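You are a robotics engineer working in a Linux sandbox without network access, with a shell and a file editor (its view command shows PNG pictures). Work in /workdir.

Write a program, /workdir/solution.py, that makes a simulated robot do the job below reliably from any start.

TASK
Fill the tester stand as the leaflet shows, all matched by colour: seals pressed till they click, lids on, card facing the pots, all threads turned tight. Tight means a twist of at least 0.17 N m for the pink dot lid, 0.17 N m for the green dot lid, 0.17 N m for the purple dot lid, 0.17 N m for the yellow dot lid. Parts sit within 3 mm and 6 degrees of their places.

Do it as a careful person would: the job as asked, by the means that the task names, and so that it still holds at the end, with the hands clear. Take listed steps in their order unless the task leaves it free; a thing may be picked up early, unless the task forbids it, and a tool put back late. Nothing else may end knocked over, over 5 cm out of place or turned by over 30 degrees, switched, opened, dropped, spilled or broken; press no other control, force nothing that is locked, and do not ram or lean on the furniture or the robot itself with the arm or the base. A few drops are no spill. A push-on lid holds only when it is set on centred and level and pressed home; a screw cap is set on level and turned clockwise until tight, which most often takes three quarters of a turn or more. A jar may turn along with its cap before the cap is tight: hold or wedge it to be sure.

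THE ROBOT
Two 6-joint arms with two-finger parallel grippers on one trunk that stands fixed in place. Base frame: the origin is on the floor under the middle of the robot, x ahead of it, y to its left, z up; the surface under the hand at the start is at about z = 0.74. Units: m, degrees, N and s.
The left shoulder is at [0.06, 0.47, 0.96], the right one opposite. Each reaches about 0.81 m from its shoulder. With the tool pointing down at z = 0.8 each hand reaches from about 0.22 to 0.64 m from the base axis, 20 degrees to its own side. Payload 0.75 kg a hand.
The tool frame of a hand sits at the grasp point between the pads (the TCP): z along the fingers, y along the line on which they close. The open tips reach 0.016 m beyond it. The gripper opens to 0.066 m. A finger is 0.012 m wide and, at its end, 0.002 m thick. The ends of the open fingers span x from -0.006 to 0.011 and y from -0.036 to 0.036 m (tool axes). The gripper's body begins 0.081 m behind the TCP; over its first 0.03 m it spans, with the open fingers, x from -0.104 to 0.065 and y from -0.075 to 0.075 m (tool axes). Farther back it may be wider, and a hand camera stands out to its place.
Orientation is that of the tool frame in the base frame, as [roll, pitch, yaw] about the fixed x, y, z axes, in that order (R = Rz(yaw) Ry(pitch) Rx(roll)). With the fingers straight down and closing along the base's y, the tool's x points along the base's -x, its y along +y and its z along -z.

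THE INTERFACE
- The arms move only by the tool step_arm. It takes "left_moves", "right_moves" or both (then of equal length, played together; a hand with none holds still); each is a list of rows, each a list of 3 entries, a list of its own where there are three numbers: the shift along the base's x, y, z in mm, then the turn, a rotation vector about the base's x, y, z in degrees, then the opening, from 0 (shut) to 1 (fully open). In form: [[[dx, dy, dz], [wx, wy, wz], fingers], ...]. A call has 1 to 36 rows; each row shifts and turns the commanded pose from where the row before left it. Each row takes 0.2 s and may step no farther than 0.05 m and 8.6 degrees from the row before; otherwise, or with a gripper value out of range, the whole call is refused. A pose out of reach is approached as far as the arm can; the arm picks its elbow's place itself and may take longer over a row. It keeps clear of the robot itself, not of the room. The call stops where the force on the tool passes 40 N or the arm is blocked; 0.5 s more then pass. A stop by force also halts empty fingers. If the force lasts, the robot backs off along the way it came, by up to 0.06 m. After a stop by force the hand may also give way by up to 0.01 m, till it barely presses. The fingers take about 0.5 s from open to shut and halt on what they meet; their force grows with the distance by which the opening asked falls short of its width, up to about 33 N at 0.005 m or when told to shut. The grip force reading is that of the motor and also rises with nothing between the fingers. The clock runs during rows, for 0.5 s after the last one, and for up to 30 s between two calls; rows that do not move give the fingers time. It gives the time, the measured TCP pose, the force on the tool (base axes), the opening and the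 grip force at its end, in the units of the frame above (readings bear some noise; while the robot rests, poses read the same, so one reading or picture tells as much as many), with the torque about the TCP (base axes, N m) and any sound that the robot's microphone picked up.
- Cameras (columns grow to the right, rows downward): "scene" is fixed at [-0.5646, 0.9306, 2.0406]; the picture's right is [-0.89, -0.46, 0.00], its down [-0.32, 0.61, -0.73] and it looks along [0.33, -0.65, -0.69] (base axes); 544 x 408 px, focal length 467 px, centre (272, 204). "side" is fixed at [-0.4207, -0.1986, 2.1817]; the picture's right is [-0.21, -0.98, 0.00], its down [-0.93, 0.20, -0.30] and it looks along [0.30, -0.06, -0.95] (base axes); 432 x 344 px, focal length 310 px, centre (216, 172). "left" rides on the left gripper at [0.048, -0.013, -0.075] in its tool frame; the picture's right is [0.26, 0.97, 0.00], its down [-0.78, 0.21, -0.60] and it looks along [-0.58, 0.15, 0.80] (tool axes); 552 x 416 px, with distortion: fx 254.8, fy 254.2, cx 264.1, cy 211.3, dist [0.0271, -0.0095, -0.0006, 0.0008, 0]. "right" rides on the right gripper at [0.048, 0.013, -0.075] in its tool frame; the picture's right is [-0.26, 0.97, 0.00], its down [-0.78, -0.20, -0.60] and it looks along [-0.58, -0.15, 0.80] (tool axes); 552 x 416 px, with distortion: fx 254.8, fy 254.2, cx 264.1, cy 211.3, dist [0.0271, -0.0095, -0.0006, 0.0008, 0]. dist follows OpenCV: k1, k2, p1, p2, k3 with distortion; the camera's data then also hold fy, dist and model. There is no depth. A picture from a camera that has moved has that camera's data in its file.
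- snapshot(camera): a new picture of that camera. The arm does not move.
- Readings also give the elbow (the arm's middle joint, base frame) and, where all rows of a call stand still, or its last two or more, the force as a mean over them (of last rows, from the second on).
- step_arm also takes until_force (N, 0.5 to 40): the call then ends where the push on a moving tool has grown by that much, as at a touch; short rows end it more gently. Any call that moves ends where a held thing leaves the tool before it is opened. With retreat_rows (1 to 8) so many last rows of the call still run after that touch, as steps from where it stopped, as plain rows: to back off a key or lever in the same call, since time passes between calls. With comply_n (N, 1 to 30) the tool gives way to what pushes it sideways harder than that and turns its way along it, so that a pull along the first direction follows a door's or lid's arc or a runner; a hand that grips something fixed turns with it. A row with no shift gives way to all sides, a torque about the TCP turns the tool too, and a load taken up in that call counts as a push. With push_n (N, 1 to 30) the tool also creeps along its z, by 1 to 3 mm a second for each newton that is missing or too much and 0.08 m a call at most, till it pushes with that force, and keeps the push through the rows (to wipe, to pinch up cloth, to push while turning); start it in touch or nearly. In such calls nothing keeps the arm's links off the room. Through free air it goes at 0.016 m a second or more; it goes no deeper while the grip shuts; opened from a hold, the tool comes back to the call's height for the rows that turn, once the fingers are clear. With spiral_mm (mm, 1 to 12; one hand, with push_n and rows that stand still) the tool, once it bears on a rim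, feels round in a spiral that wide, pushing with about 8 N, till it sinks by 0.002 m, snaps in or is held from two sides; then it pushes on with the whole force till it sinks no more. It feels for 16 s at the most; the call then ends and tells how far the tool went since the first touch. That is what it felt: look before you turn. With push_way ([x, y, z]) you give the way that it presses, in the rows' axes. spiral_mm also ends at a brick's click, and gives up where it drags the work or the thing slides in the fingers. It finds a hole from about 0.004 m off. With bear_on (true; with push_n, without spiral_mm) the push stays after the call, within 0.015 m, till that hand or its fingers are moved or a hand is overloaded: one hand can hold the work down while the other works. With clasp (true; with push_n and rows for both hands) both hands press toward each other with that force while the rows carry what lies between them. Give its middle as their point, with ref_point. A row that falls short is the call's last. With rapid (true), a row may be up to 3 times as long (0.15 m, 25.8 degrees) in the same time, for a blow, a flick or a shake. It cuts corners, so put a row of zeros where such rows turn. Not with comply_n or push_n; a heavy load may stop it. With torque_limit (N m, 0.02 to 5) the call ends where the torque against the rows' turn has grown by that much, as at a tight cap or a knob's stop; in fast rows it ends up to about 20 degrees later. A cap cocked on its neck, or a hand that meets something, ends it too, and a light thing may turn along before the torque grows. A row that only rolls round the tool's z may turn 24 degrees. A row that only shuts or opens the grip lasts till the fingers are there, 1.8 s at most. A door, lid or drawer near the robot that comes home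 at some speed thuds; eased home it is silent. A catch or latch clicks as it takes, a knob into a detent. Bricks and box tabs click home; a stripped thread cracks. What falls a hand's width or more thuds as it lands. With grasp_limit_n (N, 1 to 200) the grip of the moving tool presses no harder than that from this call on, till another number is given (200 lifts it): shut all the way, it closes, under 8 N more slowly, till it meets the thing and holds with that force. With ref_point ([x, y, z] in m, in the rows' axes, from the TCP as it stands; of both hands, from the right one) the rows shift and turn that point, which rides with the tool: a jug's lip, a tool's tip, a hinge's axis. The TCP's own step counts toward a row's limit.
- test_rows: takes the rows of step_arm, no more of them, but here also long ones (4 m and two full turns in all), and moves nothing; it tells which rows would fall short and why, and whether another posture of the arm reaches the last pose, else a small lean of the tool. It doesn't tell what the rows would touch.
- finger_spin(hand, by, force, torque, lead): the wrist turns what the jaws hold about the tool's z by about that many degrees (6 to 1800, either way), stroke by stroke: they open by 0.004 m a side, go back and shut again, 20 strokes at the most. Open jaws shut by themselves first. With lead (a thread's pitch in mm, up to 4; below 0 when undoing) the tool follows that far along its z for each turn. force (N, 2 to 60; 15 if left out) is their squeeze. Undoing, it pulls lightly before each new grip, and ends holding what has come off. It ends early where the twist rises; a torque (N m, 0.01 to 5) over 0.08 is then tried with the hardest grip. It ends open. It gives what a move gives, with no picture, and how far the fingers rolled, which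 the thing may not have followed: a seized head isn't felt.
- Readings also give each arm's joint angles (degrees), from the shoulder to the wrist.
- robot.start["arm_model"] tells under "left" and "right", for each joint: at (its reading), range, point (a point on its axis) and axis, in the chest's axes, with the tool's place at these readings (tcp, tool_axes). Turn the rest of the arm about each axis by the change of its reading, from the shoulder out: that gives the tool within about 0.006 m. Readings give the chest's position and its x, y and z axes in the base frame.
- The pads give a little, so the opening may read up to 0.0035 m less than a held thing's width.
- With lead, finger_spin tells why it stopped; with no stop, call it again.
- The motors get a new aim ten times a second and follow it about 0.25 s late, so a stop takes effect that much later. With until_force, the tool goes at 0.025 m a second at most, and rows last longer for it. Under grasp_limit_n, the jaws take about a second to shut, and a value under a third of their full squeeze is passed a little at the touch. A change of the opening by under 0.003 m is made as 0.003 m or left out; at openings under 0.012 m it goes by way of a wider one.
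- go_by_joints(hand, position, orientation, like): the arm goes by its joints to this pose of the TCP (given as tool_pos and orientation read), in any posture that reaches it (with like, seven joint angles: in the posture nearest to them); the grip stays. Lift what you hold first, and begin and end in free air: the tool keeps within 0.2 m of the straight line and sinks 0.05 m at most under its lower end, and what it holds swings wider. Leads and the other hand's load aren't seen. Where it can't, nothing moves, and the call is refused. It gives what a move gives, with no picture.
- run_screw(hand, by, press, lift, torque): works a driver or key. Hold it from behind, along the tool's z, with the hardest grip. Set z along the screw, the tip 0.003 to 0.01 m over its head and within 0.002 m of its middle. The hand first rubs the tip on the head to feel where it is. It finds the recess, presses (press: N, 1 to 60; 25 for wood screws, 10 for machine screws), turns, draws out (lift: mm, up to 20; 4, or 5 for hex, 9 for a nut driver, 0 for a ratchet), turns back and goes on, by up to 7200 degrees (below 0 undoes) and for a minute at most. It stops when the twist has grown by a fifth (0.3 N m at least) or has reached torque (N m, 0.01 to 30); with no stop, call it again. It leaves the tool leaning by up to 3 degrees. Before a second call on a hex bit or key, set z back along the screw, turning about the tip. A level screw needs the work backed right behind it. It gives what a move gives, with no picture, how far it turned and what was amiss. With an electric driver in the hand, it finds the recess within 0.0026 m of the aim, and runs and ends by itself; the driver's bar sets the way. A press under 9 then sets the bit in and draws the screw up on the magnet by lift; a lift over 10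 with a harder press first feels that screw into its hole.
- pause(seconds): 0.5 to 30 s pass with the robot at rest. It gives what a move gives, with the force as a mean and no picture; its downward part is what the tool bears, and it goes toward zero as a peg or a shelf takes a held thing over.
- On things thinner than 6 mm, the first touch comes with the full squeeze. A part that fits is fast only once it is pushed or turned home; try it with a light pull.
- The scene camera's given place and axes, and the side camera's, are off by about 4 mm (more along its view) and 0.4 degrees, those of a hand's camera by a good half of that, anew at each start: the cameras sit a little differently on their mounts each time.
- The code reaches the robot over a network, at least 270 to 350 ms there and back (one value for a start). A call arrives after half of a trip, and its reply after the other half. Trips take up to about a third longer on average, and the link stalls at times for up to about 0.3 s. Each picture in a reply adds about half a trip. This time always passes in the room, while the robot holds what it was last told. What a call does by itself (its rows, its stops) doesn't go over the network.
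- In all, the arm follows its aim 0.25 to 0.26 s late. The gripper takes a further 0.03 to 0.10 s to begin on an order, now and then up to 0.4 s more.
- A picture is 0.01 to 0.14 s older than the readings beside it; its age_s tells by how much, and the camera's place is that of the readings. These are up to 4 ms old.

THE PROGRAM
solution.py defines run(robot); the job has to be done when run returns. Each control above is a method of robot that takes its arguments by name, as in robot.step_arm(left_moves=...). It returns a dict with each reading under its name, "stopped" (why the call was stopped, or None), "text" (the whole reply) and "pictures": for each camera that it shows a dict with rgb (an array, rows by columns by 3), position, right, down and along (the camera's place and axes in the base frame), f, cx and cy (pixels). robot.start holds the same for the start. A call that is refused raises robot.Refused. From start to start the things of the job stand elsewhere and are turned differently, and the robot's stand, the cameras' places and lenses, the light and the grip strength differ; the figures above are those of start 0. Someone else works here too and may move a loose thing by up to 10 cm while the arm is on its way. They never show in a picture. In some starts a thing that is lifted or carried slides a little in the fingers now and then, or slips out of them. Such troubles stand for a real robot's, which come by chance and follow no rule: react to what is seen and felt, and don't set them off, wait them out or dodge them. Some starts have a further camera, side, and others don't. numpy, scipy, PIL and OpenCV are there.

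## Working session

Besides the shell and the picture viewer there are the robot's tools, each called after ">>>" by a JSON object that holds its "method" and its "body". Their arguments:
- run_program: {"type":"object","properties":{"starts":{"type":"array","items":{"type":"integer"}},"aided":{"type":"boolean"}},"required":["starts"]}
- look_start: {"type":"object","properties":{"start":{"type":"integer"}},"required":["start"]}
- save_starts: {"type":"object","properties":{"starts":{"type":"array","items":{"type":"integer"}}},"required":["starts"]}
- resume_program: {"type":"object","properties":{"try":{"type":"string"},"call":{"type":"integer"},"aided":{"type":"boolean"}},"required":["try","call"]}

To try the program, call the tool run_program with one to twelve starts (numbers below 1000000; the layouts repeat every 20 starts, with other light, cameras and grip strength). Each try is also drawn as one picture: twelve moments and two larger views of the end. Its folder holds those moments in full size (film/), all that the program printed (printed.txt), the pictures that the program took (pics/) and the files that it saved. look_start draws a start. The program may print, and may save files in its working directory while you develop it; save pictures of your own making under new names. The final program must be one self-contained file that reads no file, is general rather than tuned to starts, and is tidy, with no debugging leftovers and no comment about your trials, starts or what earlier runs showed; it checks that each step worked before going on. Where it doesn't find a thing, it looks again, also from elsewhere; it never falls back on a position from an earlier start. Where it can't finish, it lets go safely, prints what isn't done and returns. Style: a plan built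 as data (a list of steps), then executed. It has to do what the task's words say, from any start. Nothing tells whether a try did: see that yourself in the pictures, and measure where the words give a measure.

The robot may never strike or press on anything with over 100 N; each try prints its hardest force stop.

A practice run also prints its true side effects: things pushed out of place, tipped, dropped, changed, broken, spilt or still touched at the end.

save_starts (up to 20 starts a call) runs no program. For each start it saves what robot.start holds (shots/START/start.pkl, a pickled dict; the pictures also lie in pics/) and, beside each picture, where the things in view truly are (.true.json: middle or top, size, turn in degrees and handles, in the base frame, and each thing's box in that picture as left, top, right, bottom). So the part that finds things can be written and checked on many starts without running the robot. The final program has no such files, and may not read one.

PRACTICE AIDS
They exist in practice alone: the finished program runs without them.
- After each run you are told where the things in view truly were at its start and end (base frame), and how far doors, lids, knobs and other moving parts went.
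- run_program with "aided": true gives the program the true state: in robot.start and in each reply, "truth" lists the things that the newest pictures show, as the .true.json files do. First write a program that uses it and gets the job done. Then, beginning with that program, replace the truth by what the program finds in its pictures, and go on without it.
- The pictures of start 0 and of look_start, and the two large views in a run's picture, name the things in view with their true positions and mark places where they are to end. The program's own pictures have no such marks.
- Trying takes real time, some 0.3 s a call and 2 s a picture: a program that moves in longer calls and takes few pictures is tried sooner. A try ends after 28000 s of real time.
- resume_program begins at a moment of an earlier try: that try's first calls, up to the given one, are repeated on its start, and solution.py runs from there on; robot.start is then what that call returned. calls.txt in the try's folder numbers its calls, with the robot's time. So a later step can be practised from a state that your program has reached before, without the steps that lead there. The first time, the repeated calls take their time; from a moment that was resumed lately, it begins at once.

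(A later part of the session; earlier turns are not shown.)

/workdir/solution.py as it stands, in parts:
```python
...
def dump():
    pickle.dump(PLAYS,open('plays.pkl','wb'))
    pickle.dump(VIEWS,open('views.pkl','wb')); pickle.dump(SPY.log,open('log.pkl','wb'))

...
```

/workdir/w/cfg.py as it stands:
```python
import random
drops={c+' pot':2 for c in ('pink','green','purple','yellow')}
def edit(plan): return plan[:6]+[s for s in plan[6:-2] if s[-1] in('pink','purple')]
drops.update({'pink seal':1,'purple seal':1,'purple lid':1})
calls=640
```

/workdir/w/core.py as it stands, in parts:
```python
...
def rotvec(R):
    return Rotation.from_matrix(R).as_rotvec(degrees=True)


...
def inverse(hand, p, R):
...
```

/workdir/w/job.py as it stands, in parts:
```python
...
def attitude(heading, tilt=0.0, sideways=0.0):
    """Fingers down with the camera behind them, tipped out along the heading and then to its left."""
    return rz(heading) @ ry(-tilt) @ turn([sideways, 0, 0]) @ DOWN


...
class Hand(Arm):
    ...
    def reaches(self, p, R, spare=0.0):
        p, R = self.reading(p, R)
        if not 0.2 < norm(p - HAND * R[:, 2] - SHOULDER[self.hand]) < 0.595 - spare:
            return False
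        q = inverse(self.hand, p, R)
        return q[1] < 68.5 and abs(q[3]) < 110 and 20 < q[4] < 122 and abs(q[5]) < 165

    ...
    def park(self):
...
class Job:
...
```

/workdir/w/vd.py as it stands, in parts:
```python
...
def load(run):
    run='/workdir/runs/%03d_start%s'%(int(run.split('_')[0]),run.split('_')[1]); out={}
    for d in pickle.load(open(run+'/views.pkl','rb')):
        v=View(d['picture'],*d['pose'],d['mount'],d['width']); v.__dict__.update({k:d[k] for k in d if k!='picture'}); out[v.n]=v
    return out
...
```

```bash
cd /workdir/runs; awk -F'[][ ]' '$2>=369 && $2<=392' 034_start105/trace.txt | grep -vE "find|settled" | cut -c1-190 | head -24; cd /workdir/w; cat > _q.py <<'E'
import pickle,sys,numpy as np
for s,names in (('105',('green pot','purple pot')),('113',('purple pot',))):
    L=pickle.load(open(f'/workdir/runs/034_start{s}/log.pkl','rb')); last={}
    for n,(c,k,r) in enumerate(L):
        for t in r.get('truth',[]):
            if t['name'] in names and n>238:
                v=(np.round(t['centre'],3).tolist(),t['tilt'])
                if v!=last.get(t['name']): print(s,n,t['name'],v,r.get('left_tool_pos'),r.get('right_tool_pos'))
                last[t['name']]=v
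E
python _q.py | head -40;  awk -F'[][ ]' '$2>=300 && $2<=352' /workdir/runs/034_start105/trace.txt | grep -vE "find|settled" | cut -c1-170 | head -44
```

```text
[369 645s] DROP pink seal 0 12 est c[592.4,-192.4,832.4] t1 true c[586.0,-181.0,752.0] t0
[369 645s] TROUBLE the right hand was stopped: injected drop
[371 648s]   z 0.8538
[373 650s] ===== 6 set_on seal pink
[375 652s]   r see pink seal [0.0, 1.0] d[65.7,-76.0,10.4] tilt51.1 err[4.8,2.7,10.4]
[375 652s]   astray pink seal True est c[584.6,-178.4,759.4] t51 true c[586.0,-181.0,752.0] t0
[377 655s]   r see pink seal [1.0] d[-2.2,-6.3,-4.3] tilt47.5 err[2.5,-3.6,6.2]
[377 655s]   astray pink seal True est c[583.1,-186.8,755.6] t47 true c[586.0,-181.0,752.0] t0
[377 655s] TROUBLE no hand can take the pink seal
[379 659s]   z 0.8647
[380 660s] ===== 6 set_on seal pink
[382 662s]   r see pink seal [1.0] d[0.3,3.4,1.5] tilt42.8 err[2.9,-0.2,7.7]
[382 662s]   astray pink seal True est c[584.0,-183.6,757.5] t42 true c[586.0,-181.0,752.0] t0
[384 665s]   r see pink seal [1.0] d[0.3,-2.7,-1.9] tilt49.2 err[3.2,-3.0,5.8]
[384 665s]   astray pink seal True est c[583.7,-186.5,755.0] t49 true c[586.0,-181.0,752.0] t0
[384 665s] TROUBLE no hand can take the pink seal
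[386 670s]   z 0.8573
[387 671s] ===== 6 set_on seal pink
[389 672s]   r see pink seal [1.0] d[-0.4,2.9,2.2] tilt43.0 err[2.8,-0.1,8.0]
[389 672s]   astray pink seal True est c[583.9,-183.4,757.9] t42 true c[586.0,-181.0,752.0] t0
[391 676s]   r see pink seal [1.0] d[-0.0,-3.2,-3.1] tilt45.6 err[2.8,-3.3,4.9]
[391 676s]   astray pink seal True est c[583.6,-186.6,754.5] t45 true c[586.0,-181.0,752.0] t0
[391 676s] TROUBLE no hand can take the pink seal
105 239 green pot ([0.332, 0.076, 0.773], 0) [0.3383, 0.0004, 0.8757] [0.3283, -0.4682, 0.9837]
105 239 purple pot ([0.333, 0.002, 0.773], 0) [0.3383, 0.0004, 0.8757] [0.3283, -0.4682, 0.9837]
105 250 green pot ([0.331, 0.075, 0.773], 0) [0.3442, -0.0349, 0.8594] [0.3283, -0.4683, 0.9837]
105 265 green pot ([0.332, 0.073, 0.776], 10) [0.4586, 0.1158, 0.8037] [0.3261, -0.4722, 0.979]
105 266 green pot ([0.332, 0.072, 0.777], 11) None None
105 267 green pot ([0.329, 0.08, 0.781], 75) [0.4743, 0.1324, 0.7791] [0.326, -0.4723, 0.9789]
105 267 purple pot ([0.338, 0.008, 0.778], 80) [0.4743, 0.1324, 0.7791] [0.326, -0.4723, 0.9789]
105 268 green pot ([0.329, 0.079, 0.78], 77) [0.4765, 0.1294, 0.7765] [0.3259, -0.4723, 0.9789]
105 269 green pot ([0.328, 0.089, 0.781], 82) [0.4801, 0.1448, 0.7864] [0.3259, -0.4723, 0.9789]
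105 269 purple pot ([0.337, 0.016, 0.778], 80) [0.4801, 0.1448, 0.7864] [0.3259, -0.4723, 0.9789]
105 270 green pot ([0.329, 0.088, 0.779], 80) [0.4864, 0.148, 0.7962] [0.3258, -0.4723, 0.9789]
105 271 green pot ([0.33, 0.088, 0.779], 80) [0.489, 0.1524, 0.7969] [0.3258, -0.4724, 0.9789]
105 272 green pot ([0.329, 0.088, 0.779], 82) [0.489, 0.1535, 0.7957] [0.3258, -0.4724, 0.9789]
105 273 green pot ([0.331, 0.086, 0.776], 90) [0.4911, 0.1585, 0.8727] [0.3257, -0.4724, 0.9789]
105 280 purple pot ([0.334, 0.012, 0.777], 95) [0.4662, 0.1267, 0.8051] [0.3257, -0.4725, 0.9789]
105 281 purple pot ([0.334, 0.013, 0.777], 93) [0.4665, 0.1265, 0.8057] [0.3257, -0.4725, 0.9789]
105 282 purple pot ([0.333, 0.012, 0.777], 99) [0.4662, 0.1303, 0.8018] [0.3257, -0.4725, 0.9789]
105 284 green pot ([0.317, 0.093, 0.781], 105) [0.4748, 0.1427, 0.7707] [0.3257, -0.4725, 0.979]
105 284 purple pot ([0.331, 0.018, 0.773], 180) [0.4748, 0.1427, 0.7707] [0.3257, -0.4725, 0.979]
105 285 green pot ([0.321, 0.091, 0.779], 110) [0.4813, 0.1361, 0.7707] [0.3257, -0.4725, 0.979]
105 285 purple pot ([0.331, 0.017, 0.773], 180) [0.4813, 0.1361, 0.7707] [0.3257, -0.4725, 0.979]
105 286 green pot ([0.321, 0.093, 0.78], 107) [0.4821, 0.1432, 0.7798] [0.3257, -0.4725, 0.979]
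105 286 purple pot ([0.332, 0.018, 0.773], 180) [0.4821, 0.1432, 0.7798] [0.3257, -0.4725, 0.979]
105 288 green pot ([0.321, 0.093, 0.78], 105) [0.4823, 0.1482, 0.7961] [0.3257, -0.4725, 0.979]
105 290 green pot ([0.328, 0.088, 0.778], 108) [0.4844, 0.1519, 0.8685] [0.3257, -0.4725, 0.979]
113 239 purple pot ([0.482, 0.263, 0.765], 0) [0.4854, 0.2643, 0.7735] [0.3277, -0.4682, 0.9819]
113 240 purple pot ([0.483, 0.265, 0.765], 0) [0.4854, 0.2645, 0.7736] [0.3277, -0.4682, 0.9819]
113 241 purple pot ([0.483, 0.263, 0.785], 0) [0.4851, 0.2632, 0.7929] [0.3277, -0.4682, 0.9819]
113 243 purple pot ([0.482, 0.263, 0.85], 0) [0.485, 0.2632, 0.8585] [0.3277, -0.4682, 0.9819]
113 244 purple pot ([0.344, 0.004, 0.781], 0) [0.3297, -0.0225, 0.8595] [0.3277, -0.4682, 0.9819]
113 262 purple pot ([0.346, 0.006, 0.781], 0) [0.3505, 0.008, 0.7892] [0.3283, -0.4696, 0.9782]
113 263 purple pot ([0.346, 0.005, 0.8], 0) [0.3508, 0.0071, 0.8084] [0.3283, -0.4697, 0.9782]
113 264 purple pot ([0.346, 0.005, 0.801], 0) None None
113 265 purple pot ([0.346, 0.005, 0.851], 0) [0.3507, 0.0069, 0.8588] [0.3283, -0.4697, 0.9781]
113 266 purple pot ([0.326, -0.024, 0.851], 4) [0.3308, -0.0216, 0.858] [0.3282, -0.4697, 0.9779]
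113 267 purple pot ([0.326, -0.023, 0.835], 3) [0.3299, -0.0208, 0.8424] [0.3282, -0.4697, 0.9779]
113 268 purple pot ([0.325, -0.023, 0.835], 3) None None
113 269 purple pot ([0.327, -0.014, 0.793], 1) [0.3316, -0.0112, 0.8006] [0.3282, -0.4697, 0.9778]
113 270 purple pot ([0.327, -0.013, 0.784], 1) [0.3314, -0.0108, 0.7923] [0.3282, -0.4697, 0.9778]
113 272 purple pot ([0.327, -0.013, 0.783], 1) [0.3316, -0.0108, 0.7913] [0.3281, -0.4697, 0.9777]
[301 501s]   r see yellow pot [0.31, 0.9, 0.76, 0.67, 0.61, 0.72, 0.64, 0.63] d[0.4,-10.0,-15.7] tilt92.4 err[16.7,-15.2,16.1]
[301 501s]   astray yellow pot True est c[471.6,-4.7,758.2] t92 true c[471.0,-3.0,764.0] t90
[301 501s]   grasp yellow pot right hand tilt 15 tau 80 est c[471.6,-4.7,758.2] t92 true c[471.0,-3.0,764.0] t90
[303 507s]   r see stand [0.62, 0.09, 0.63] d[-5.5,14.1,-2.1] tilt0.8 err[-6.8,0.6,-2.1] yaw0.4
[303 507s] approach right yellow pot
[306 514s]   r see yellow pot [1.0] d[0.1,-3.1,3.5] tilt93.3 err[16.8,-18.3,19.6]
[306 514s]   astray yellow pot True est c[471.8,-7.8,761.4] t93 true c[471.0,-3.0,764.0] t90
[306 514s]   q [ 52.  57.  44.  -7.  68. -82.] right lean[-6.3  0.4  0.1] roll-1.7 rise-1.6
[312 523s]   r see yellow pot [0.66] d[0.0,0.4,-1.8] tilt92.3 err[15.5,-17.9,17.5]
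[312 523s]   held [25.2,-0.0,16.7] w 0.0476
[317 534s]   z 0.7860
[318 536s]   set_upright yellow pot est c[481.2,0.6,774.2] t29 true c[460.0,14.0,761.0] t0
[321 541s]   r see yellow pot [0.11] NO
[321 541s]   astray yellow pot False est c[481.2,0.6,774.2] t29 true c[460.0,14.0,761.0] t0
[321 541s]   r see yellow pot [0.34, 1.0, 1.0, 0.31, 0.52, 1.0, 1.0] d[-19.9,23.1,-13.0] tilt0.0 err[-2.1,0.0,3.0]
[324 549s]   l see yellow pot [0.94, 0.94, 0.94, 0.94, 0.96] d[2.3,2.8,-2.6] tilt1.0 err[0.2,2.8,0.4]
[324 549s]   astray yellow pot True est c[459.9,16.7,761.4] t0 true c[460.0,14.0,761.0] t0
[324 549s]   grasp yellow pot left hand tilt 9 tau 9 est c[459.9,16.7,761.4] t0 true c[460.0,14.0,761.0] t0
[327 556s]   l see stand [0.73, 0.72, 0.09, 0.1, 0.12] d[7.2,-2.3,1.3] tilt0.8 err[4.0,-0.7,1.3] yaw-0.0
[327 556s] approach left yellow pot
[330 565s]   l see yellow pot [0.95] d[-0.5,-0.9,-0.8] tilt0.4 err[-0.3,1.9,-0.4]
[330 565s]   astray yellow pot True est c[459.6,15.8,760.6] t0 true c[460.0,14.0,761.0] t0
[330 565s]   q [-48.  53.  51.  -2.  67.   4.] left lean[ 1.8 -0.5  0. ] roll-0.4 rise-1.7
[336 574s]   l see yellow pot [0.96] d[1.3,-1.4,0.4] tilt0.7 err[-0.8,2.0,-0.9]
[336 574s]   held [7.7,0.1,33.8] w 0.0471
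[340 580s]   l see stand [0.58, 0.14, 0.58] d[-3.3,1.8,0.5] tilt1.1 err[-2.9,0.8,0.5] yaw0.1
[340 580s]   l see yellow pot [0.79] d[-0.2,-0.1,-0.0] tilt1.2 err[-0.3,1.2,0.4]
[340 580s]   held [7.9,0.0,33.8] w 0.0471
[343 585s]   l see stand [0.73, 0.24, 0.18, 0.27, 0.73, 0.27, 0.17] d[-1.2,0.8,-1.1] tilt0.7 err[-2.4,0.9,-1.1] yaw0.2
[343 585s]   l see yellow pot [0.75] d[0.1,-0.0,-0.1] tilt1.2 err[-1.7,1.8,0.1]
[343 585s]   held [7.8,0.0,33.9] w 0.0471
[345 591s]   l see stand [0.73, 0.19, 0.11, 0.3, 0.35, 0.33, 0.36, 0.24] d[0.0,-0.1,0.4] tilt0.1 err[-2.9,1.2,0.4] yaw0.3
[345 591s]   l see yellow pot [0.75] d[0.5,-0.1,-0.5] tilt0.9 err[-1.0,1.5,-1.1]
[345 591s]   held [7.3,-0.0,34.5] w 0.0471
[347 603s]   feel_in -0.9
[349 607s]   z 0.7876
[351 609s]   l see stand [0.67, 0.06, 0.0, 0.16, 0.0, 0.67] d[0.7,-0.1,0.2] tilt0.5 err[-2.2,1.0,0.2] yaw0.1
[351 609s]   l see yellow pot [0.81] d[0.3,-0.9,-0.4] tilt1.0 err[-0.2,0.0,-0.1]
[351 609s]   sits True
[351 609s] ===== 6 set_on seal pink
[351 609s]   grasp pink seal right hand tilt 29 tau 29 est c[578.7,-176.1,753.9] t0 true c[582.0,-178.0,752.0] t0
```

```bash
cd /workdir/w; cat > e13.py <<'E'

import pickle,random
def run(robot):
    job=Job(robot); out=[]
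    for h in job.hands: h.park()
    for h in job.hands:
        n=0
        while n<200:
            p=np.array([random.uniform(.18,.36),random.uniform(-.3,.3),random.uniform(.765,.87)]); hd=random.uniform(-180,180); t=random.choice([0,random.uniform(0,50),random.uniform(-50,50)])
            R=attitude(hd,t)
            if not h.reaches(p,R,.005) or (p-.2*R[:,2])[0]>.28: continue
            n+=1; rows=[[(1000*(p-h.command[0])).tolist(),rotvec(R@h.command[1].T).tolist(),1.0]]
            try: txt=robot.test_rows(**{h.hand+'_moves':rows})['text']
            except robot.Refused as e: txt='REF '+str(e)
            out.append((h.hand,p,R,hd,t,inverse(h.hand,p,R),txt))
    pickle.dump(out,open('probe.pkl','wb'))
E
cat core.py arm.py vis.py job.py e13.py > ../solution.py
```

```text
(no output)
```

>>> {"method": "run_program", "body": {"starts": [1,2], "aided": true}}

```text
start 1: the program ran to its end; ended at 161 s after 402 calls; force stops 0; side effects: none; picture: runs/035_start1/film.png
truly, at the start (base frame, m): tester stand middle [0.526, 0.051, 0.754], turned 74.0 degrees; pink pot middle [0.438, 0.367, 0.765], turned -90.0 degrees; green pot middle [0.354, 0.367, 0.765], turned -90.0 degrees; purple pot middle [0.438, 0.283, 0.765], turned -90.0 degrees; yellow pot middle [0.354, 0.283, 0.765], turned -90.0 degrees; header card middle [0.511, 0.325, 0.794], turned -90.0 degrees; pink seal middle [0.538, -0.196, 0.752], turned 95.0 degrees; pink dot lid middle [0.407, -0.29, 0.756], turned 95.0 degrees; green seal middle [0.332, -0.212, 0.752], turned 95.0 degrees; green dot lid middle [0.545, -0.28, 0.756], turned 95.0 degrees; purple seal middle [0.469, -0.201, 0.752], turned 95.0 degrees; purple dot lid middle [0.338, -0.296, 0.756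], turned 95.0 degrees; yellow seal middle [0.401, -0.207, 0.752], turned 95.0 degrees; yellow dot lid middle [0.476, -0.285, 0.756], turned 95.0 degrees; lid tray middle [0.438, -0.246, 0.745], turned -85.0 degrees; pot tray middle [0.422, 0.325, 0.75], turned -90.0 degrees
truly, at the end (base frame, m): tester stand middle [0.526, 0.051, 0.754], turned 74.0 degrees; pink pot middle [0.438, 0.367, 0.765], turned -90.0 degrees; green pot middle [0.354, 0.367, 0.765], turned -90.0 degrees; purple pot middle [0.438, 0.283, 0.765], turned -90.0 degrees; yellow pot middle [0.354, 0.283, 0.765], turned -90.0 degrees; header card middle [0.511, 0.325, 0.794], turned -90.0 degrees; pink seal middle [0.538, -0.196, 0.752], turned 95.0 degrees; pink dot lid middle [0.407, -0.29, 0.756], turned 95.0 degrees; green seal middle [0.332, -0.212, 0.752], turned 95.0 degrees; green dot lid middle [0.545, -0.28, 0.756], turned 95.0 degrees; purple seal middle [0.469, -0.201, 0.752], turned 95.0 degrees; purple dot lid middle [0.338, -0.296, 0.756], turned 95.0 degrees; yellow seal middle [0.401, -0.207, 0.752], turned 95.0 degrees; yellow dot lid middle [0.476, -0.285, 0.756], turned 95.0 degrees; pot tray middle [0.422, 0.325, 0.75], turned -90.0 degrees; lid tray middle [0.438, -0.246, 0.745], turned -85.0 degrees

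start 2: the program ran to its end; ended at 142 s after 402 calls; force stops 0; side effects: none; picture: runs/035_start2/film.png
truly, at the start (base frame, m): tester stand middle [0.453, -0.019, 0.754], turned -17.0 degrees; pink pot middle [0.44, 0.351, 0.765], turned -87.0 degrees; green pot middle [0.356, 0.346, 0.765], turned -87.0 degrees; purple pot middle [0.445, 0.267, 0.765], turned -87.0 degrees; yellow pot middle [0.361, 0.262, 0.765], turned -87.0 degrees; header card middle [0.515, 0.313, 0.794], turned -87.0 degrees; pink seal middle [0.536, -0.188, 0.752], turned 90.0 degrees; pink dot lid middle [0.398, -0.272, 0.756], turned 90.0 degrees; green seal middle [0.329, -0.188, 0.752], turned 90.0 degrees; green dot lid middle [0.536, -0.272, 0.756], turned 90.0 degrees; purple seal middle [0.467, -0.188, 0.752], turned 90.0 degrees; purple dot lid middle [0.329, -0.272, 0.756], turned 90.0 degrees; yellow seal middle [0.398, -0.188, 0.752], turned 90.0 degrees; yellow dot lid middle [0.467, -0.272, 0.756], turned 90.0 degrees; lid tray middle [0.432, -0.23, 0.745], turned -90.0 degrees; pot tray middle [0.426, 0.308, 0.75], turned -87.0 degrees
truly, at the end (base frame, m): tester stand middle [0.453, -0.019, 0.754], turned -17.0 degrees; pink pot middle [0.44, 0.351, 0.765], turned -87.0 degrees; green pot middle [0.356, 0.346, 0.765], turned -87.0 degrees; purple pot middle [0.445, 0.267, 0.765], turned -87.0 degrees; yellow pot middle [0.361, 0.262, 0.765], turned -87.0 degrees; header card middle [0.515, 0.313, 0.794], turned -87.0 degrees; pink seal middle [0.536, -0.188, 0.752], turned 90.0 degrees; pink dot lid middle [0.398, -0.272, 0.756], turned 90.0 degrees; green seal middle [0.329, -0.188, 0.752], turned 90.0 degrees; green dot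 lid middle [0.536, -0.272, 0.756], turned 90.0 degrees; purple seal middle [0.467, -0.188, 0.752], turned 90.0 degrees; purple dot lid middle [0.329, -0.272, 0.756], turned 90.0 degrees; yellow seal middle [0.398, -0.188, 0.752], turned 90.0 degrees; yellow dot lid middle [0.467, -0.272, 0.756], turned 90.0 degrees; pot tray middle [0.426, 0.308, 0.75], turned -87.0 degrees; lid tray middle [0.432, -0.23, 0.745], turned -90.0 degrees
```

```bash
cd /workdir/w; cat > _q.py <<'E'
import pickle,re,numpy as np,collections
from scipy.optimize import differential_evolution as de
D=sum([pickle.load(open(f'/workdir/runs/035_start{s}/probe.pkl','rb')) for s in (1,2)],[])
C=collections.Counter(re.sub(r'[-\d.]+','#',d[6])[:160] for d in D)
for k,v in C.most_common(12): print(v,k)
np.set_printoptions(precision=3,suppress=True,linewidth=200)
bad=np.array(["robot's body" in d[6] for d in D])
W=np.array([d[1]-.2*d[2][:,2] for d in D])
for lo in np.arange(.04,.29,.02):
    m=(W[:,0]>=lo)&(W[:,0]<lo+.02); print('%.2f'%lo,m.sum(),bad[m].sum())
for d,w,b in zip(D,W,bad):
    if b and w[0]>.2: print(d[0],d[1],int(d[3]),int(d[4]),w,d[5].round(0),re.findall(r'short by.{0,30}',d[6])[:1])
E
python _q.py | head -70
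```

```text
437 every row is in reach
79 left hand would fall short: row # (row #: the arm would meet the robot's body; short by # m and # degrees; no clear posture reaches the last pose from here)
70 right hand would fall short: row # (row #: the arm would meet the robot's body; short by # m and # degrees; no clear posture reaches the last pose from here)
62 left hand would fall short: row # (row #: the arm would meet the robot's body; short by # m and # degrees; no clear posture reaches the last pose from here; it 
56 right hand would fall short: row # (row #: the arm would meet the robot's body; short by # m and # degrees; no clear posture reaches the last pose from here; it
36 right hand would fall short: row # (row #: joint # at its end (# is at the shoulder); short by # m and # degrees; another posture of the arm reaches the last po
26 left hand would fall short: row # (row #: joint # at its end (# is at the shoulder); short by # m and # degrees; another posture of the arm reaches the last pos
22 left hand would fall short: row # (row #: joint # at its end (# is at the shoulder); short by # m and # degrees; no clear posture reaches the last pose from her
10 right hand would fall short: row # (row #: joint # at its end (# is at the shoulder); short by # m and # degrees; no clear posture reaches the last pose from he
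1 right hand would fall short: row # (row #: the arm can't take that pose from this posture; short by # m and # degrees; no clear posture reaches the last pose fr
1 left hand would fall short: row # (row #: the arm can't take that pose from this posture; short by # m and # degrees; no clear posture reaches the last pose fro
0.04 3 2
0.06 6 3
0.08 10 9
0.10 20 13
0.12 25 10
0.14 28 13
0.16 48 20
0.18 120 74
0.20 132 64
0.22 150 46
0.24 120 8
0.26 137 4
0.28 0 0
left [0.252 0.26  0.78 ] 83 49 [0.235 0.108 0.909] [ -64.   38.  107.   24.   80. -162.] ['short by 0.023 m and 7.0 degrees; no c']
left [0.218 0.222 0.8  ] 93 0 [0.218 0.222 1.   ] [ -57.   11.  133.    0.   36. -150.] ['short by 0.031 m and 9.0 degrees; no c']
left [0.232 0.153 0.77 ] -67 0 [0.232 0.153 0.97 ] [-62.  24. 118.   0.  37.   6.] ['short by 0.038 m and 7.0 degrees; no c']
left [0.3   0.033 0.801] -160 -30 [ 0.204 -0.001  0.974] [-73.  42.  82.  35.  62.  69.] ['short by 0.013 m and 4.0 degrees; no c']
left [ 0.216 -0.009  0.778] -159 0 [ 0.216 -0.009  0.978] [-72.  43.  79.   0.  58.  87.] ['short by 0.062 m and 19.0 degrees; no ']
left [ 0.189 -0.143  0.779] -126 21 [ 0.233 -0.084  0.965] [-73.  62.  45. -20.  62.  62.] ['short by 0.151 m and 30.0 degrees; no ']
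left [0.207 0.048 0.805] 67 0 [0.207 0.048 1.005] [ -71.   31.   96.    0.   53. -138.] ['short by 0.062 m and 9.0 degrees; no c']
left [0.208 0.094 0.773] 95 0 [0.208 0.094 0.973] [ -69.   29.  108.    0.   43. -164.] ['short by 0.085 m and 18.0 degrees; no ']
left [0.208 0.003 0.775] -102 42 [0.237 0.135 0.923] [-62.  34. 113. -94.  26. 127.] ['short by 0.108 m and 22.0 degrees; no ']
left [0.203 0.218 0.829] 88 0 [0.203 0.218 1.029] [ -60.    6.  132.    0.   42. -149.] ['short by 0.034 m and 9.0 degrees; no c']
left [0.235 0.149 0.784] -100 0 [0.235 0.149 0.984] [-61.  23. 117.   0.  40.  39.] ['short by 0.015 m and 4.0 degrees; no c']
left [ 0.229 -0.071  0.787] 81 -4 [ 0.232 -0.054  0.986] [ -72.   52.   60.   -2.   64. -152.] ['short by 0.037 m and 5.0 degrees; no c']
left [0.199 0.083 0.827] -91 16 [0.201 0.139 1.019] [-67.  17. 117. -13.  31.  35.] ['short by 0.056 m and 11.0 degrees; no ']
left [0.234 0.199 0.8  ] 99 0 [0.234 0.199 1.   ] [ -57.   15.  127.    0.   38. -157.] ['short by 0.006 m and 2.0 degrees; no c']
left [0.218 0.157 0.784] -127 23 [0.266 0.221 0.967] [-50.  21. 127. -43.  35. 113.] ['short by 0.03 m and 10.0 degrees; no c']
left [0.197 0.009 0.834] -99 43 [0.22  0.144 0.98 ] [-64.  23. 118. -86.  24. 113.] ['short by 0.06 m and 13.0 degrees; no c']
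left [0.219 0.23  0.797] 25 0 [0.219 0.23  0.997] [-56.  11. 134.   0.  35. -82.] ['short by 0.004 m and 0.0 degrees; no c']
left [0.203 0.294 0.828] -94 0 [0.203 0.294 1.028] [-51.  -4. 145.   0.  38.  43.] ['short by 0.028 m and 10.0 degrees; no ']
left [0.183 0.172 0.808] -104 41 [0.215 0.299 0.959] [-48.  13. 147. -98.  34. 148.] ['short by 0.082 m and 24.0 degrees; no ']
left [0.2   0.19  0.775] -113 0 [0.2   0.19  0.975] [-63.  18. 129.   0.  33.  50.] ['short by 0.077 m and 23.0 degrees; no ']
left [0.201 0.284 0.827] -18 0 [0.201 0.284 1.027] [-53.  -2. 144.   0.  38. -34.] ['short by 0.006 m and 0.0 degrees; no c']
left [0.22  0.143 0.817] -132 0 [0.22  0.143 1.017] [-64.  18. 116.   0.  46.  68.] ['short by 0.009 m and 3.0 degrees; no c']
left [0.181 0.274 0.819] -161 17 [0.239 0.293 1.01 ] [-45.   4. 141. -22.  46. 134.] ['short by 0.053 m and 30.0 degrees; no ']
left [ 0.186 -0.028  0.824] -12 -9 [ 0.217 -0.035  1.022] [-73.  44.  69.  -8.  72. -57.] ['short by 0.042 m and 1.0 degrees; no c']
left [ 0.234 -0.044  0.798] 76 11 [ 0.225 -0.083  0.994] [ -73.   58.   46.    6.   86. -151.] ['short by 0.021 m and 3.0 degrees; no c']
left [0.208 0.163 0.807] -122 7 [0.221 0.185 1.005] [-61.  15. 125. -11.  37.  70.] ['short by 0.042 m and 14.0 degrees; no ']
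left [ 0.209 -0.026  0.811] -141 0 [ 0.209 -0.026  1.011] [-73.  43.  73.   0.  64.  68.] ['short by 0.046 m and 12.0 degrees; no ']
left [ 0.221 -0.055  0.786] -92 0 [ 0.221 -0.055  0.986] [-73.  51.  61.   0.  68.  19.] ['short by 0.066 m and 11.0 degrees; no ']
left [0.209 0.192 0.802] 58 -29 [0.261 0.277 0.976] [-44.  14. 137. -56.  36. -55.] ['short by 0.032 m and 6.0 degrees; no c']
left [0.218 0.172 0.771] -96 -12 [0.213 0.128 0.966] [-66.  27. 115.   8.  50.  24.] ['short by 0.059 m and 15.0 degrees; no ']
left [0.212 0.19  0.802] 73 -46 [0.254 0.329 0.94 ] [-36.  18. 145. -92.  43. -24.] ['short by 0.033 m and 8.0 degrees; no c']
left [0.242 0.046 0.767] 71 23 [ 0.216 -0.03   0.95 ] [ -73.   50.   72.   14.   78. -149.] ['short by 0.041 m and 6.0 degrees; no c']
left [0.224 0.081 0.769] -67 0 [0.224 0.081 0.969] [-67.  32. 103.   0.  45.   1.] ['short by 0.06 m and 9.0 degrees; no cl']
left [0.188 0.071 0.808] -129 29 [0.251 0.146 0.982] [-59.  24. 115. -46.  40. 106.] ['short by 0.089 m and 26.0 degrees; no ']
left [ 0.224 -0.093  0.805] -105 0 [ 0.224 -0.093  1.005] [-74.  60.  39.   0.  80.  31.] ['short by 0.032 m and 6.0 degrees; no c']
right [ 0.184 -0.256  0.791] 139 15 [ 0.223 -0.29   0.984] [  48.    8.  144.   29.   32. -117.] ['short by 0.074 m and 33.0 degrees; no ']
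right [ 0.196 -0.211  0.843] 106 35 [ 0.23  -0.321  1.006] [  41.    1.  147.   66.   35. -122.] ['short by 0.025 m and 9.0 degrees; no c']
right [ 0.217 -0.178  0.793] 121 12 [ 0.24  -0.216  0.988] [ 55.  16. 129.  23.  32. -86.] ['short by 0.035 m and 11.0 degrees; no ']
right [0.215 0.152 0.794] -74 -41 [0.25  0.024 0.943] [ 69.  52.  70.  47.  32. 109.] ['short by 0.06 m and 8.0 degrees; no cl']
right [0.193 0.06  0.824] 113 28 [ 0.231 -0.027  1.   ] [ 69.  36.  88.  32.  40. -67.] ['short by 0.089 m and 19.0 degrees; no ']
right [ 0.225 -0.171  0.792] 45 0 [ 0.225 -0.171  0.992] [ 61.  19. 122.   0.  39.  15.] ['short by 0.019 m and 2.0 degrees; no c']
right [ 0.192 -0.076  0.779] -50 -13 [ 0.222 -0.113  0.973] [ 66.  28. 111.  21.  37. 100.] ['short by 0.091 m and 10.0 degrees; no ']
right [0.235 0.123 0.788] 90 38 [ 0.236 -0.001  0.945] [ 69.  47.  80.  37.  22. -52.] ['short by 0.042 m and 7.0 degrees; no c']
right [ 0.231 -0.217  0.77 ] 84 0 [ 0.231 -0.217  0.97 ] [ 56.  18. 131.   0.  31. -29.] ['short by 0.032 m and 8.0 degrees; no c']
right [ 0.219 -0.058  0.821] 73 0 [ 0.219 -0.058  1.021] [69. 29. 97.  0. 55. -5.] ['short by 0.021 m and 3.0 degrees; no c']
right [ 0.229 -0.132  0.811] -72 0 [ 0.229 -0.132  1.011] [ 63.  21. 113.   0.  46. 136.] ['short by 0.008 m and 2.0 degrees; no c']Traceback (most recent call last):
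  File "/workdir/w/_q.py", line 12, in <module>
    if b and w[0]>.2: print(d[0],d[1],int(d[3]),int(d[4]),w,d[5].round(0),re.findall(r'short by.{0,30}',d[6])[:1])
                      ~~~~~^^^^^^^^^^^^^^^^^^^^^^^^^^^^^^^^^^^^^^^^^^^^^^^^^^^^^^^^^^^^^^^^^^^^^^^^^^^^^^^^^^^^^^^
BrokenPipeError: [Errno 32] Broken pipe
```

```bash
cd /workdir/w; cat > _q.py <<'E'
import pickle,re,numpy as np,collections
from scipy.optimize import differential_evolution as de
D=sum([pickle.load(open(f'/workdir/runs/035_start{s}/probe.pkl','rb')) for s in (1,2)],[])
np.set_printoptions(precision=3,suppress=True,linewidth=200)
J=[d for d in D if 'at its end' in d[6]]
print(collections.Counter(re.findall(r'joint (\d) at',d[6])[0] for d in J))
print('elbow ok max',max(d[5][2] for d in D if 'every row' in d[6]),'shoulder min',min(d[5][1] for d in D if 'every row' in d[6]))
for d in J[:0]: print(d[5].round(0),re.findall(r'joint (\d) at',d[6]))
D=[d for d in D if 'every row' in d[6] or "robot's body" in d[6]]
bad=np.array(["robot's body" in d[6] for d in D]); P=np.array([d[1] for d in D]); R=np.array([d[2] for d in D])
def dist(v):
    X0,Z0,x0,x1,y,zf,zb=v
    pts=np.array([[a,b,c] for a in np.linspace(x0,x1,4) for b in np.linspace(-y,y,4) for c in (zf,zb)]+[[0,s*.036,.016] for s in(-1,1)])
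    W=P[:,None]+np.einsum('nij,kj->nki',R,pts); dx,dz=W[...,0]-X0,W[...,2]-Z0
    return (np.hypot(np.maximum(dx,0),np.maximum(dz,0))+np.minimum(np.maximum(dx,dz),0)).min(1)
def cost(v):
    d=dist(v[:7])-v[7]; return np.log1p(np.exp(np.clip(np.where(bad,d,-d)/.002,-30,5))).sum()
r=de(cost,[(.1,.22),(.78,.95),(-.11,0),(0,.09),(.02,.09),(-.09,-.04),(-.2,-.1),(0,.05)],maxiter=120,popsize=12,seed=1,polish=False)
print(r.x,r.fun,((dist(r.x[:7])<r.x[7])!=bad).sum(),len(D))
for d,b,e in zip(D,bad,dist(r.x[:7])-r.x[7]):
    if (e<0)!=b and abs(e)>.004: print(d[0],d[1],int(d[3]),int(d[4]),b,round(e,3),d[5].round(0),re.findall(r'short by.{0,30}',d[6])[:1])
E
python _q.py | head -60
```

```text
Counter({'6': 93, '4': 1})
elbow ok max 152.74708706652325 shoulder min -16.368201783472827
[ 0.146  0.794 -0.024  0.034  0.049 -0.043 -0.172  0.05 ] 71.05609408339386 30 704
left [0.3   0.033 0.801] -160 -30 True 0.052 [-73.  42.  82.  35.  62.  69.] ['short by 0.013 m and 4.0 degrees; no c']
left [0.223 0.053 0.823] 90 0 False -0.006 [ -69.   29.   95.    0.   56. -159.] []
right [ 0.194 -0.199  0.846] -25 34 True 0.006 [ 84.  13. 126. -38.  60. 135.] ['short by 0.008 m and 1.0 degrees; no c']
right [ 0.266 -0.076  0.782] -4 37 True 0.015 [ 78.  35. 106. -54.  48. 122.] ['short by 0.05 m and 4.0 degrees; no cl']
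right [ 0.184 -0.083  0.854] 81 0 False -0.006 [ 72.  20. 104.   0.  56.  -9.] []
left [ 0.229 -0.04   0.802] -126 0 True 0.005 [-72.  47.  66.   0.  67.  55.] ['short by 0.014 m and 3.0 degrees; no c']
right [0.227 0.086 0.819] -81 -26 False -0.004 [ 69.  41.  80.  21.  38. 136.] []
right [0.224 0.012 0.819] 105 16 False -0.006 [ 67.  33.  91.  15.  44. -48.] []
right [0.211 0.051 0.777] -21 -16 False -0.005 [68. 51. 65. 19. 65. 81.] []
```

```bash
cd /workdir/w; cat > _q.py <<'E'
import pickle,re,numpy as np,collections
from scipy.optimize import differential_evolution as de
D=sum([pickle.load(open(f'/workdir/runs/035_start{s}/probe.pkl','rb')) for s in (1,2)],[])
np.set_printoptions(precision=3,suppress=True,linewidth=200)
D=[d for d in D if 'every row' in d[6] or "robot's body" in d[6]]
bad=np.array(["robot's body" in d[6] for d in D]); P=np.array([d[1] for d in D]); R=np.array([d[2] for d in D])
def dist(v):
    X0,Z0,x0,x1,y,zf,y2,z2,x2,z3=v
    pts=np.array([[x0,0,z3],[x1,y,zf],[x1,-y,zf],[0,y2,z2],[0,-y2,z2],[x2,0,-.17]])
    W=P[:,None]+np.einsum('nij,kj->nki',R,pts); dx,dz=W[...,0]-X0,W[...,2]-Z0
    return (np.hypot(np.maximum(dx,0),np.maximum(dz,0))+np.minimum(np.maximum(dx,dz),0)).min(1)
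def cost(v):
    d=dist(v[:-1])-v[-1]; return np.log1p(np.exp(np.clip(np.where(bad,d,-d)/.002,-30,5))).sum()
r=de(cost,[(.1,.22),(.78,.95),(-.13,0),(0,.09),(.0,.09),(-.12,-.04),(0,.09),(-.1,.016),(-.1,.1),(-.16,-.04),(0,.07)],maxiter=250,popsize=12,seed=1,polish=False)
print(r.x,r.fun,((dist(r.x[:-1])<r.x[-1])!=bad).sum(),len(D))
for d,b,e in zip(D,bad,dist(r.x[:-1])-r.x[-1]):
    if (e<0)!=b and abs(e)>.004: print(d[0],d[1],int(d[3]),int(d[4]),b,round(e,3),d[5].round(0),re.findall(r'short by.{0,30}',d[6])[:1])
from scipy.optimize import minimize
X=np.c_[P[:,0],P[:,2]-.78,R[:,0,2],abs(R[:,0,1]),R[:,0,0],np.ones(len(P))]
f=lambda w:np.logaddexp(0,np.where(bad,1,-1)*(X@np.r_[1,w])/.004).sum()
r=minimize(f,[0,0,0,0,-.2],method='Nelder-Mead',options=dict(maxiter=5000)); e=X@np.r_[1,r.x]; print(r.x,((e<0)!=bad).sum(),np.sort(e[bad])[-8:],np.sort(e[~bad])[:8])
E
python _q.py | head -60
```

```text
[ 0.136  0.802 -0.086  0.021  0.041 -0.061  0.033 -0.014 -0.002 -0.119  0.07 ] 54.3240099268688 23 704
left [0.223 0.053 0.823] 90 0 False -0.004 [ -69.   29.   95.    0.   56. -159.] []
left [ 0.19  -0.084  0.852] 22 0 True 0.007 [ -77.   52.   47.    0.   81. -100.] ['short by 0.006 m and 0.0 degrees; no c']
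right [ 0.266 -0.076  0.782] -4 37 True 0.005 [ 78.  35. 106. -54.  48. 122.] ['short by 0.05 m and 4.0 degrees; no cl']
right [ 0.237 -0.196  0.783] 131 0 True 0.007 [ 57.  18. 126.   0.  36. -75.] ['short by 0.006 m and 2.0 degrees; no c']
[ 0.767 -0.047 -0.027 -0.001 -0.225] 46 [0.005 0.006 0.009 0.01  0.013 0.013 0.013 0.058] [-0.017 -0.014 -0.013 -0.013 -0.012 -0.012 -0.011 -0.01 ]
```

```bash
cd /workdir/runs; ls -d 02[2-9]* | cut -d_ -f1 | uniq -c | tr '\n' ' '; echo; grep -c "robot's body" 02*/trace.txt | grep -v ":0"; grep -H "berth" 02[4-8]*/trace.txt 034*/trace.txt | awk '{print $1,$4,$5,$6}' | sed 's/.trace.txt//' | sort -k3 | head -14; grep -l "robot's body" 029*/* 2>/dev/null | head; head -c 600 029_start110/calls.txt
```

```text
      1 022       1 023       1 024      12 025       1 026       1 027       3 028      12 029 
025_start12:[25 [0.388 0. 0.74
025_start4:[27 [0.248 0. 0.74
034_start112:[25 [0.392 0. 0.74
025_start6:[25 [0.3 0. 0.74]
025_start9:[25 [0.34 0. 0.74]
034_start106:[25 [0.3 0. 0.74]
034_start109:[25 [0.34 0. 0.74]
025_start15:[25 [0.348 0.008 0.74
034_start115:[25 [0.348 0.008 0.74
025_start14:[25 [0.34 0.016 0.74
034_start114:[25 [0.34 0.016 0.74
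025_start13:[29 [0.34 0.02 0.74]
034_start110:[29 [0.24 0.02 0.74]
025_start8:[29 [0.28 0.024 0.74
1 2.1 s go_by_joints
2 3.9 s go_by_joints
3 6.7 s step_arm
4 7.0 s snapshot
5 8.8 s step_arm
6 9.0 s snapshot
7 10.9 s step_arm
8 11.2 s snapshot
9 13.7 s step_arm
10 13.9 s snapshot
11 16.1 s step_arm
12 16.4 s snapshot
13 18.1 s step_arm
14 18.4 s snapshot
15 20.0 s step_arm
16 20.3 s snapshot
17 22.4 s step_arm
18 22.7 s snapshot
19 24.6 s step_arm
20 27.4 s step_arm
21 27.6 s snapshot
22 29.2 s step_arm
23 29.5 s snapshot
24 31.7 s step_arm
25 32.0 s snapshot
26 35.4 s step_arm
27 35.7 s snapshot
28 37.9 s step_arm
29 38.2 s snapshot
30 40.4 s step_arm
31 40.6 s snapshot
32 42.4 s step_arm
```

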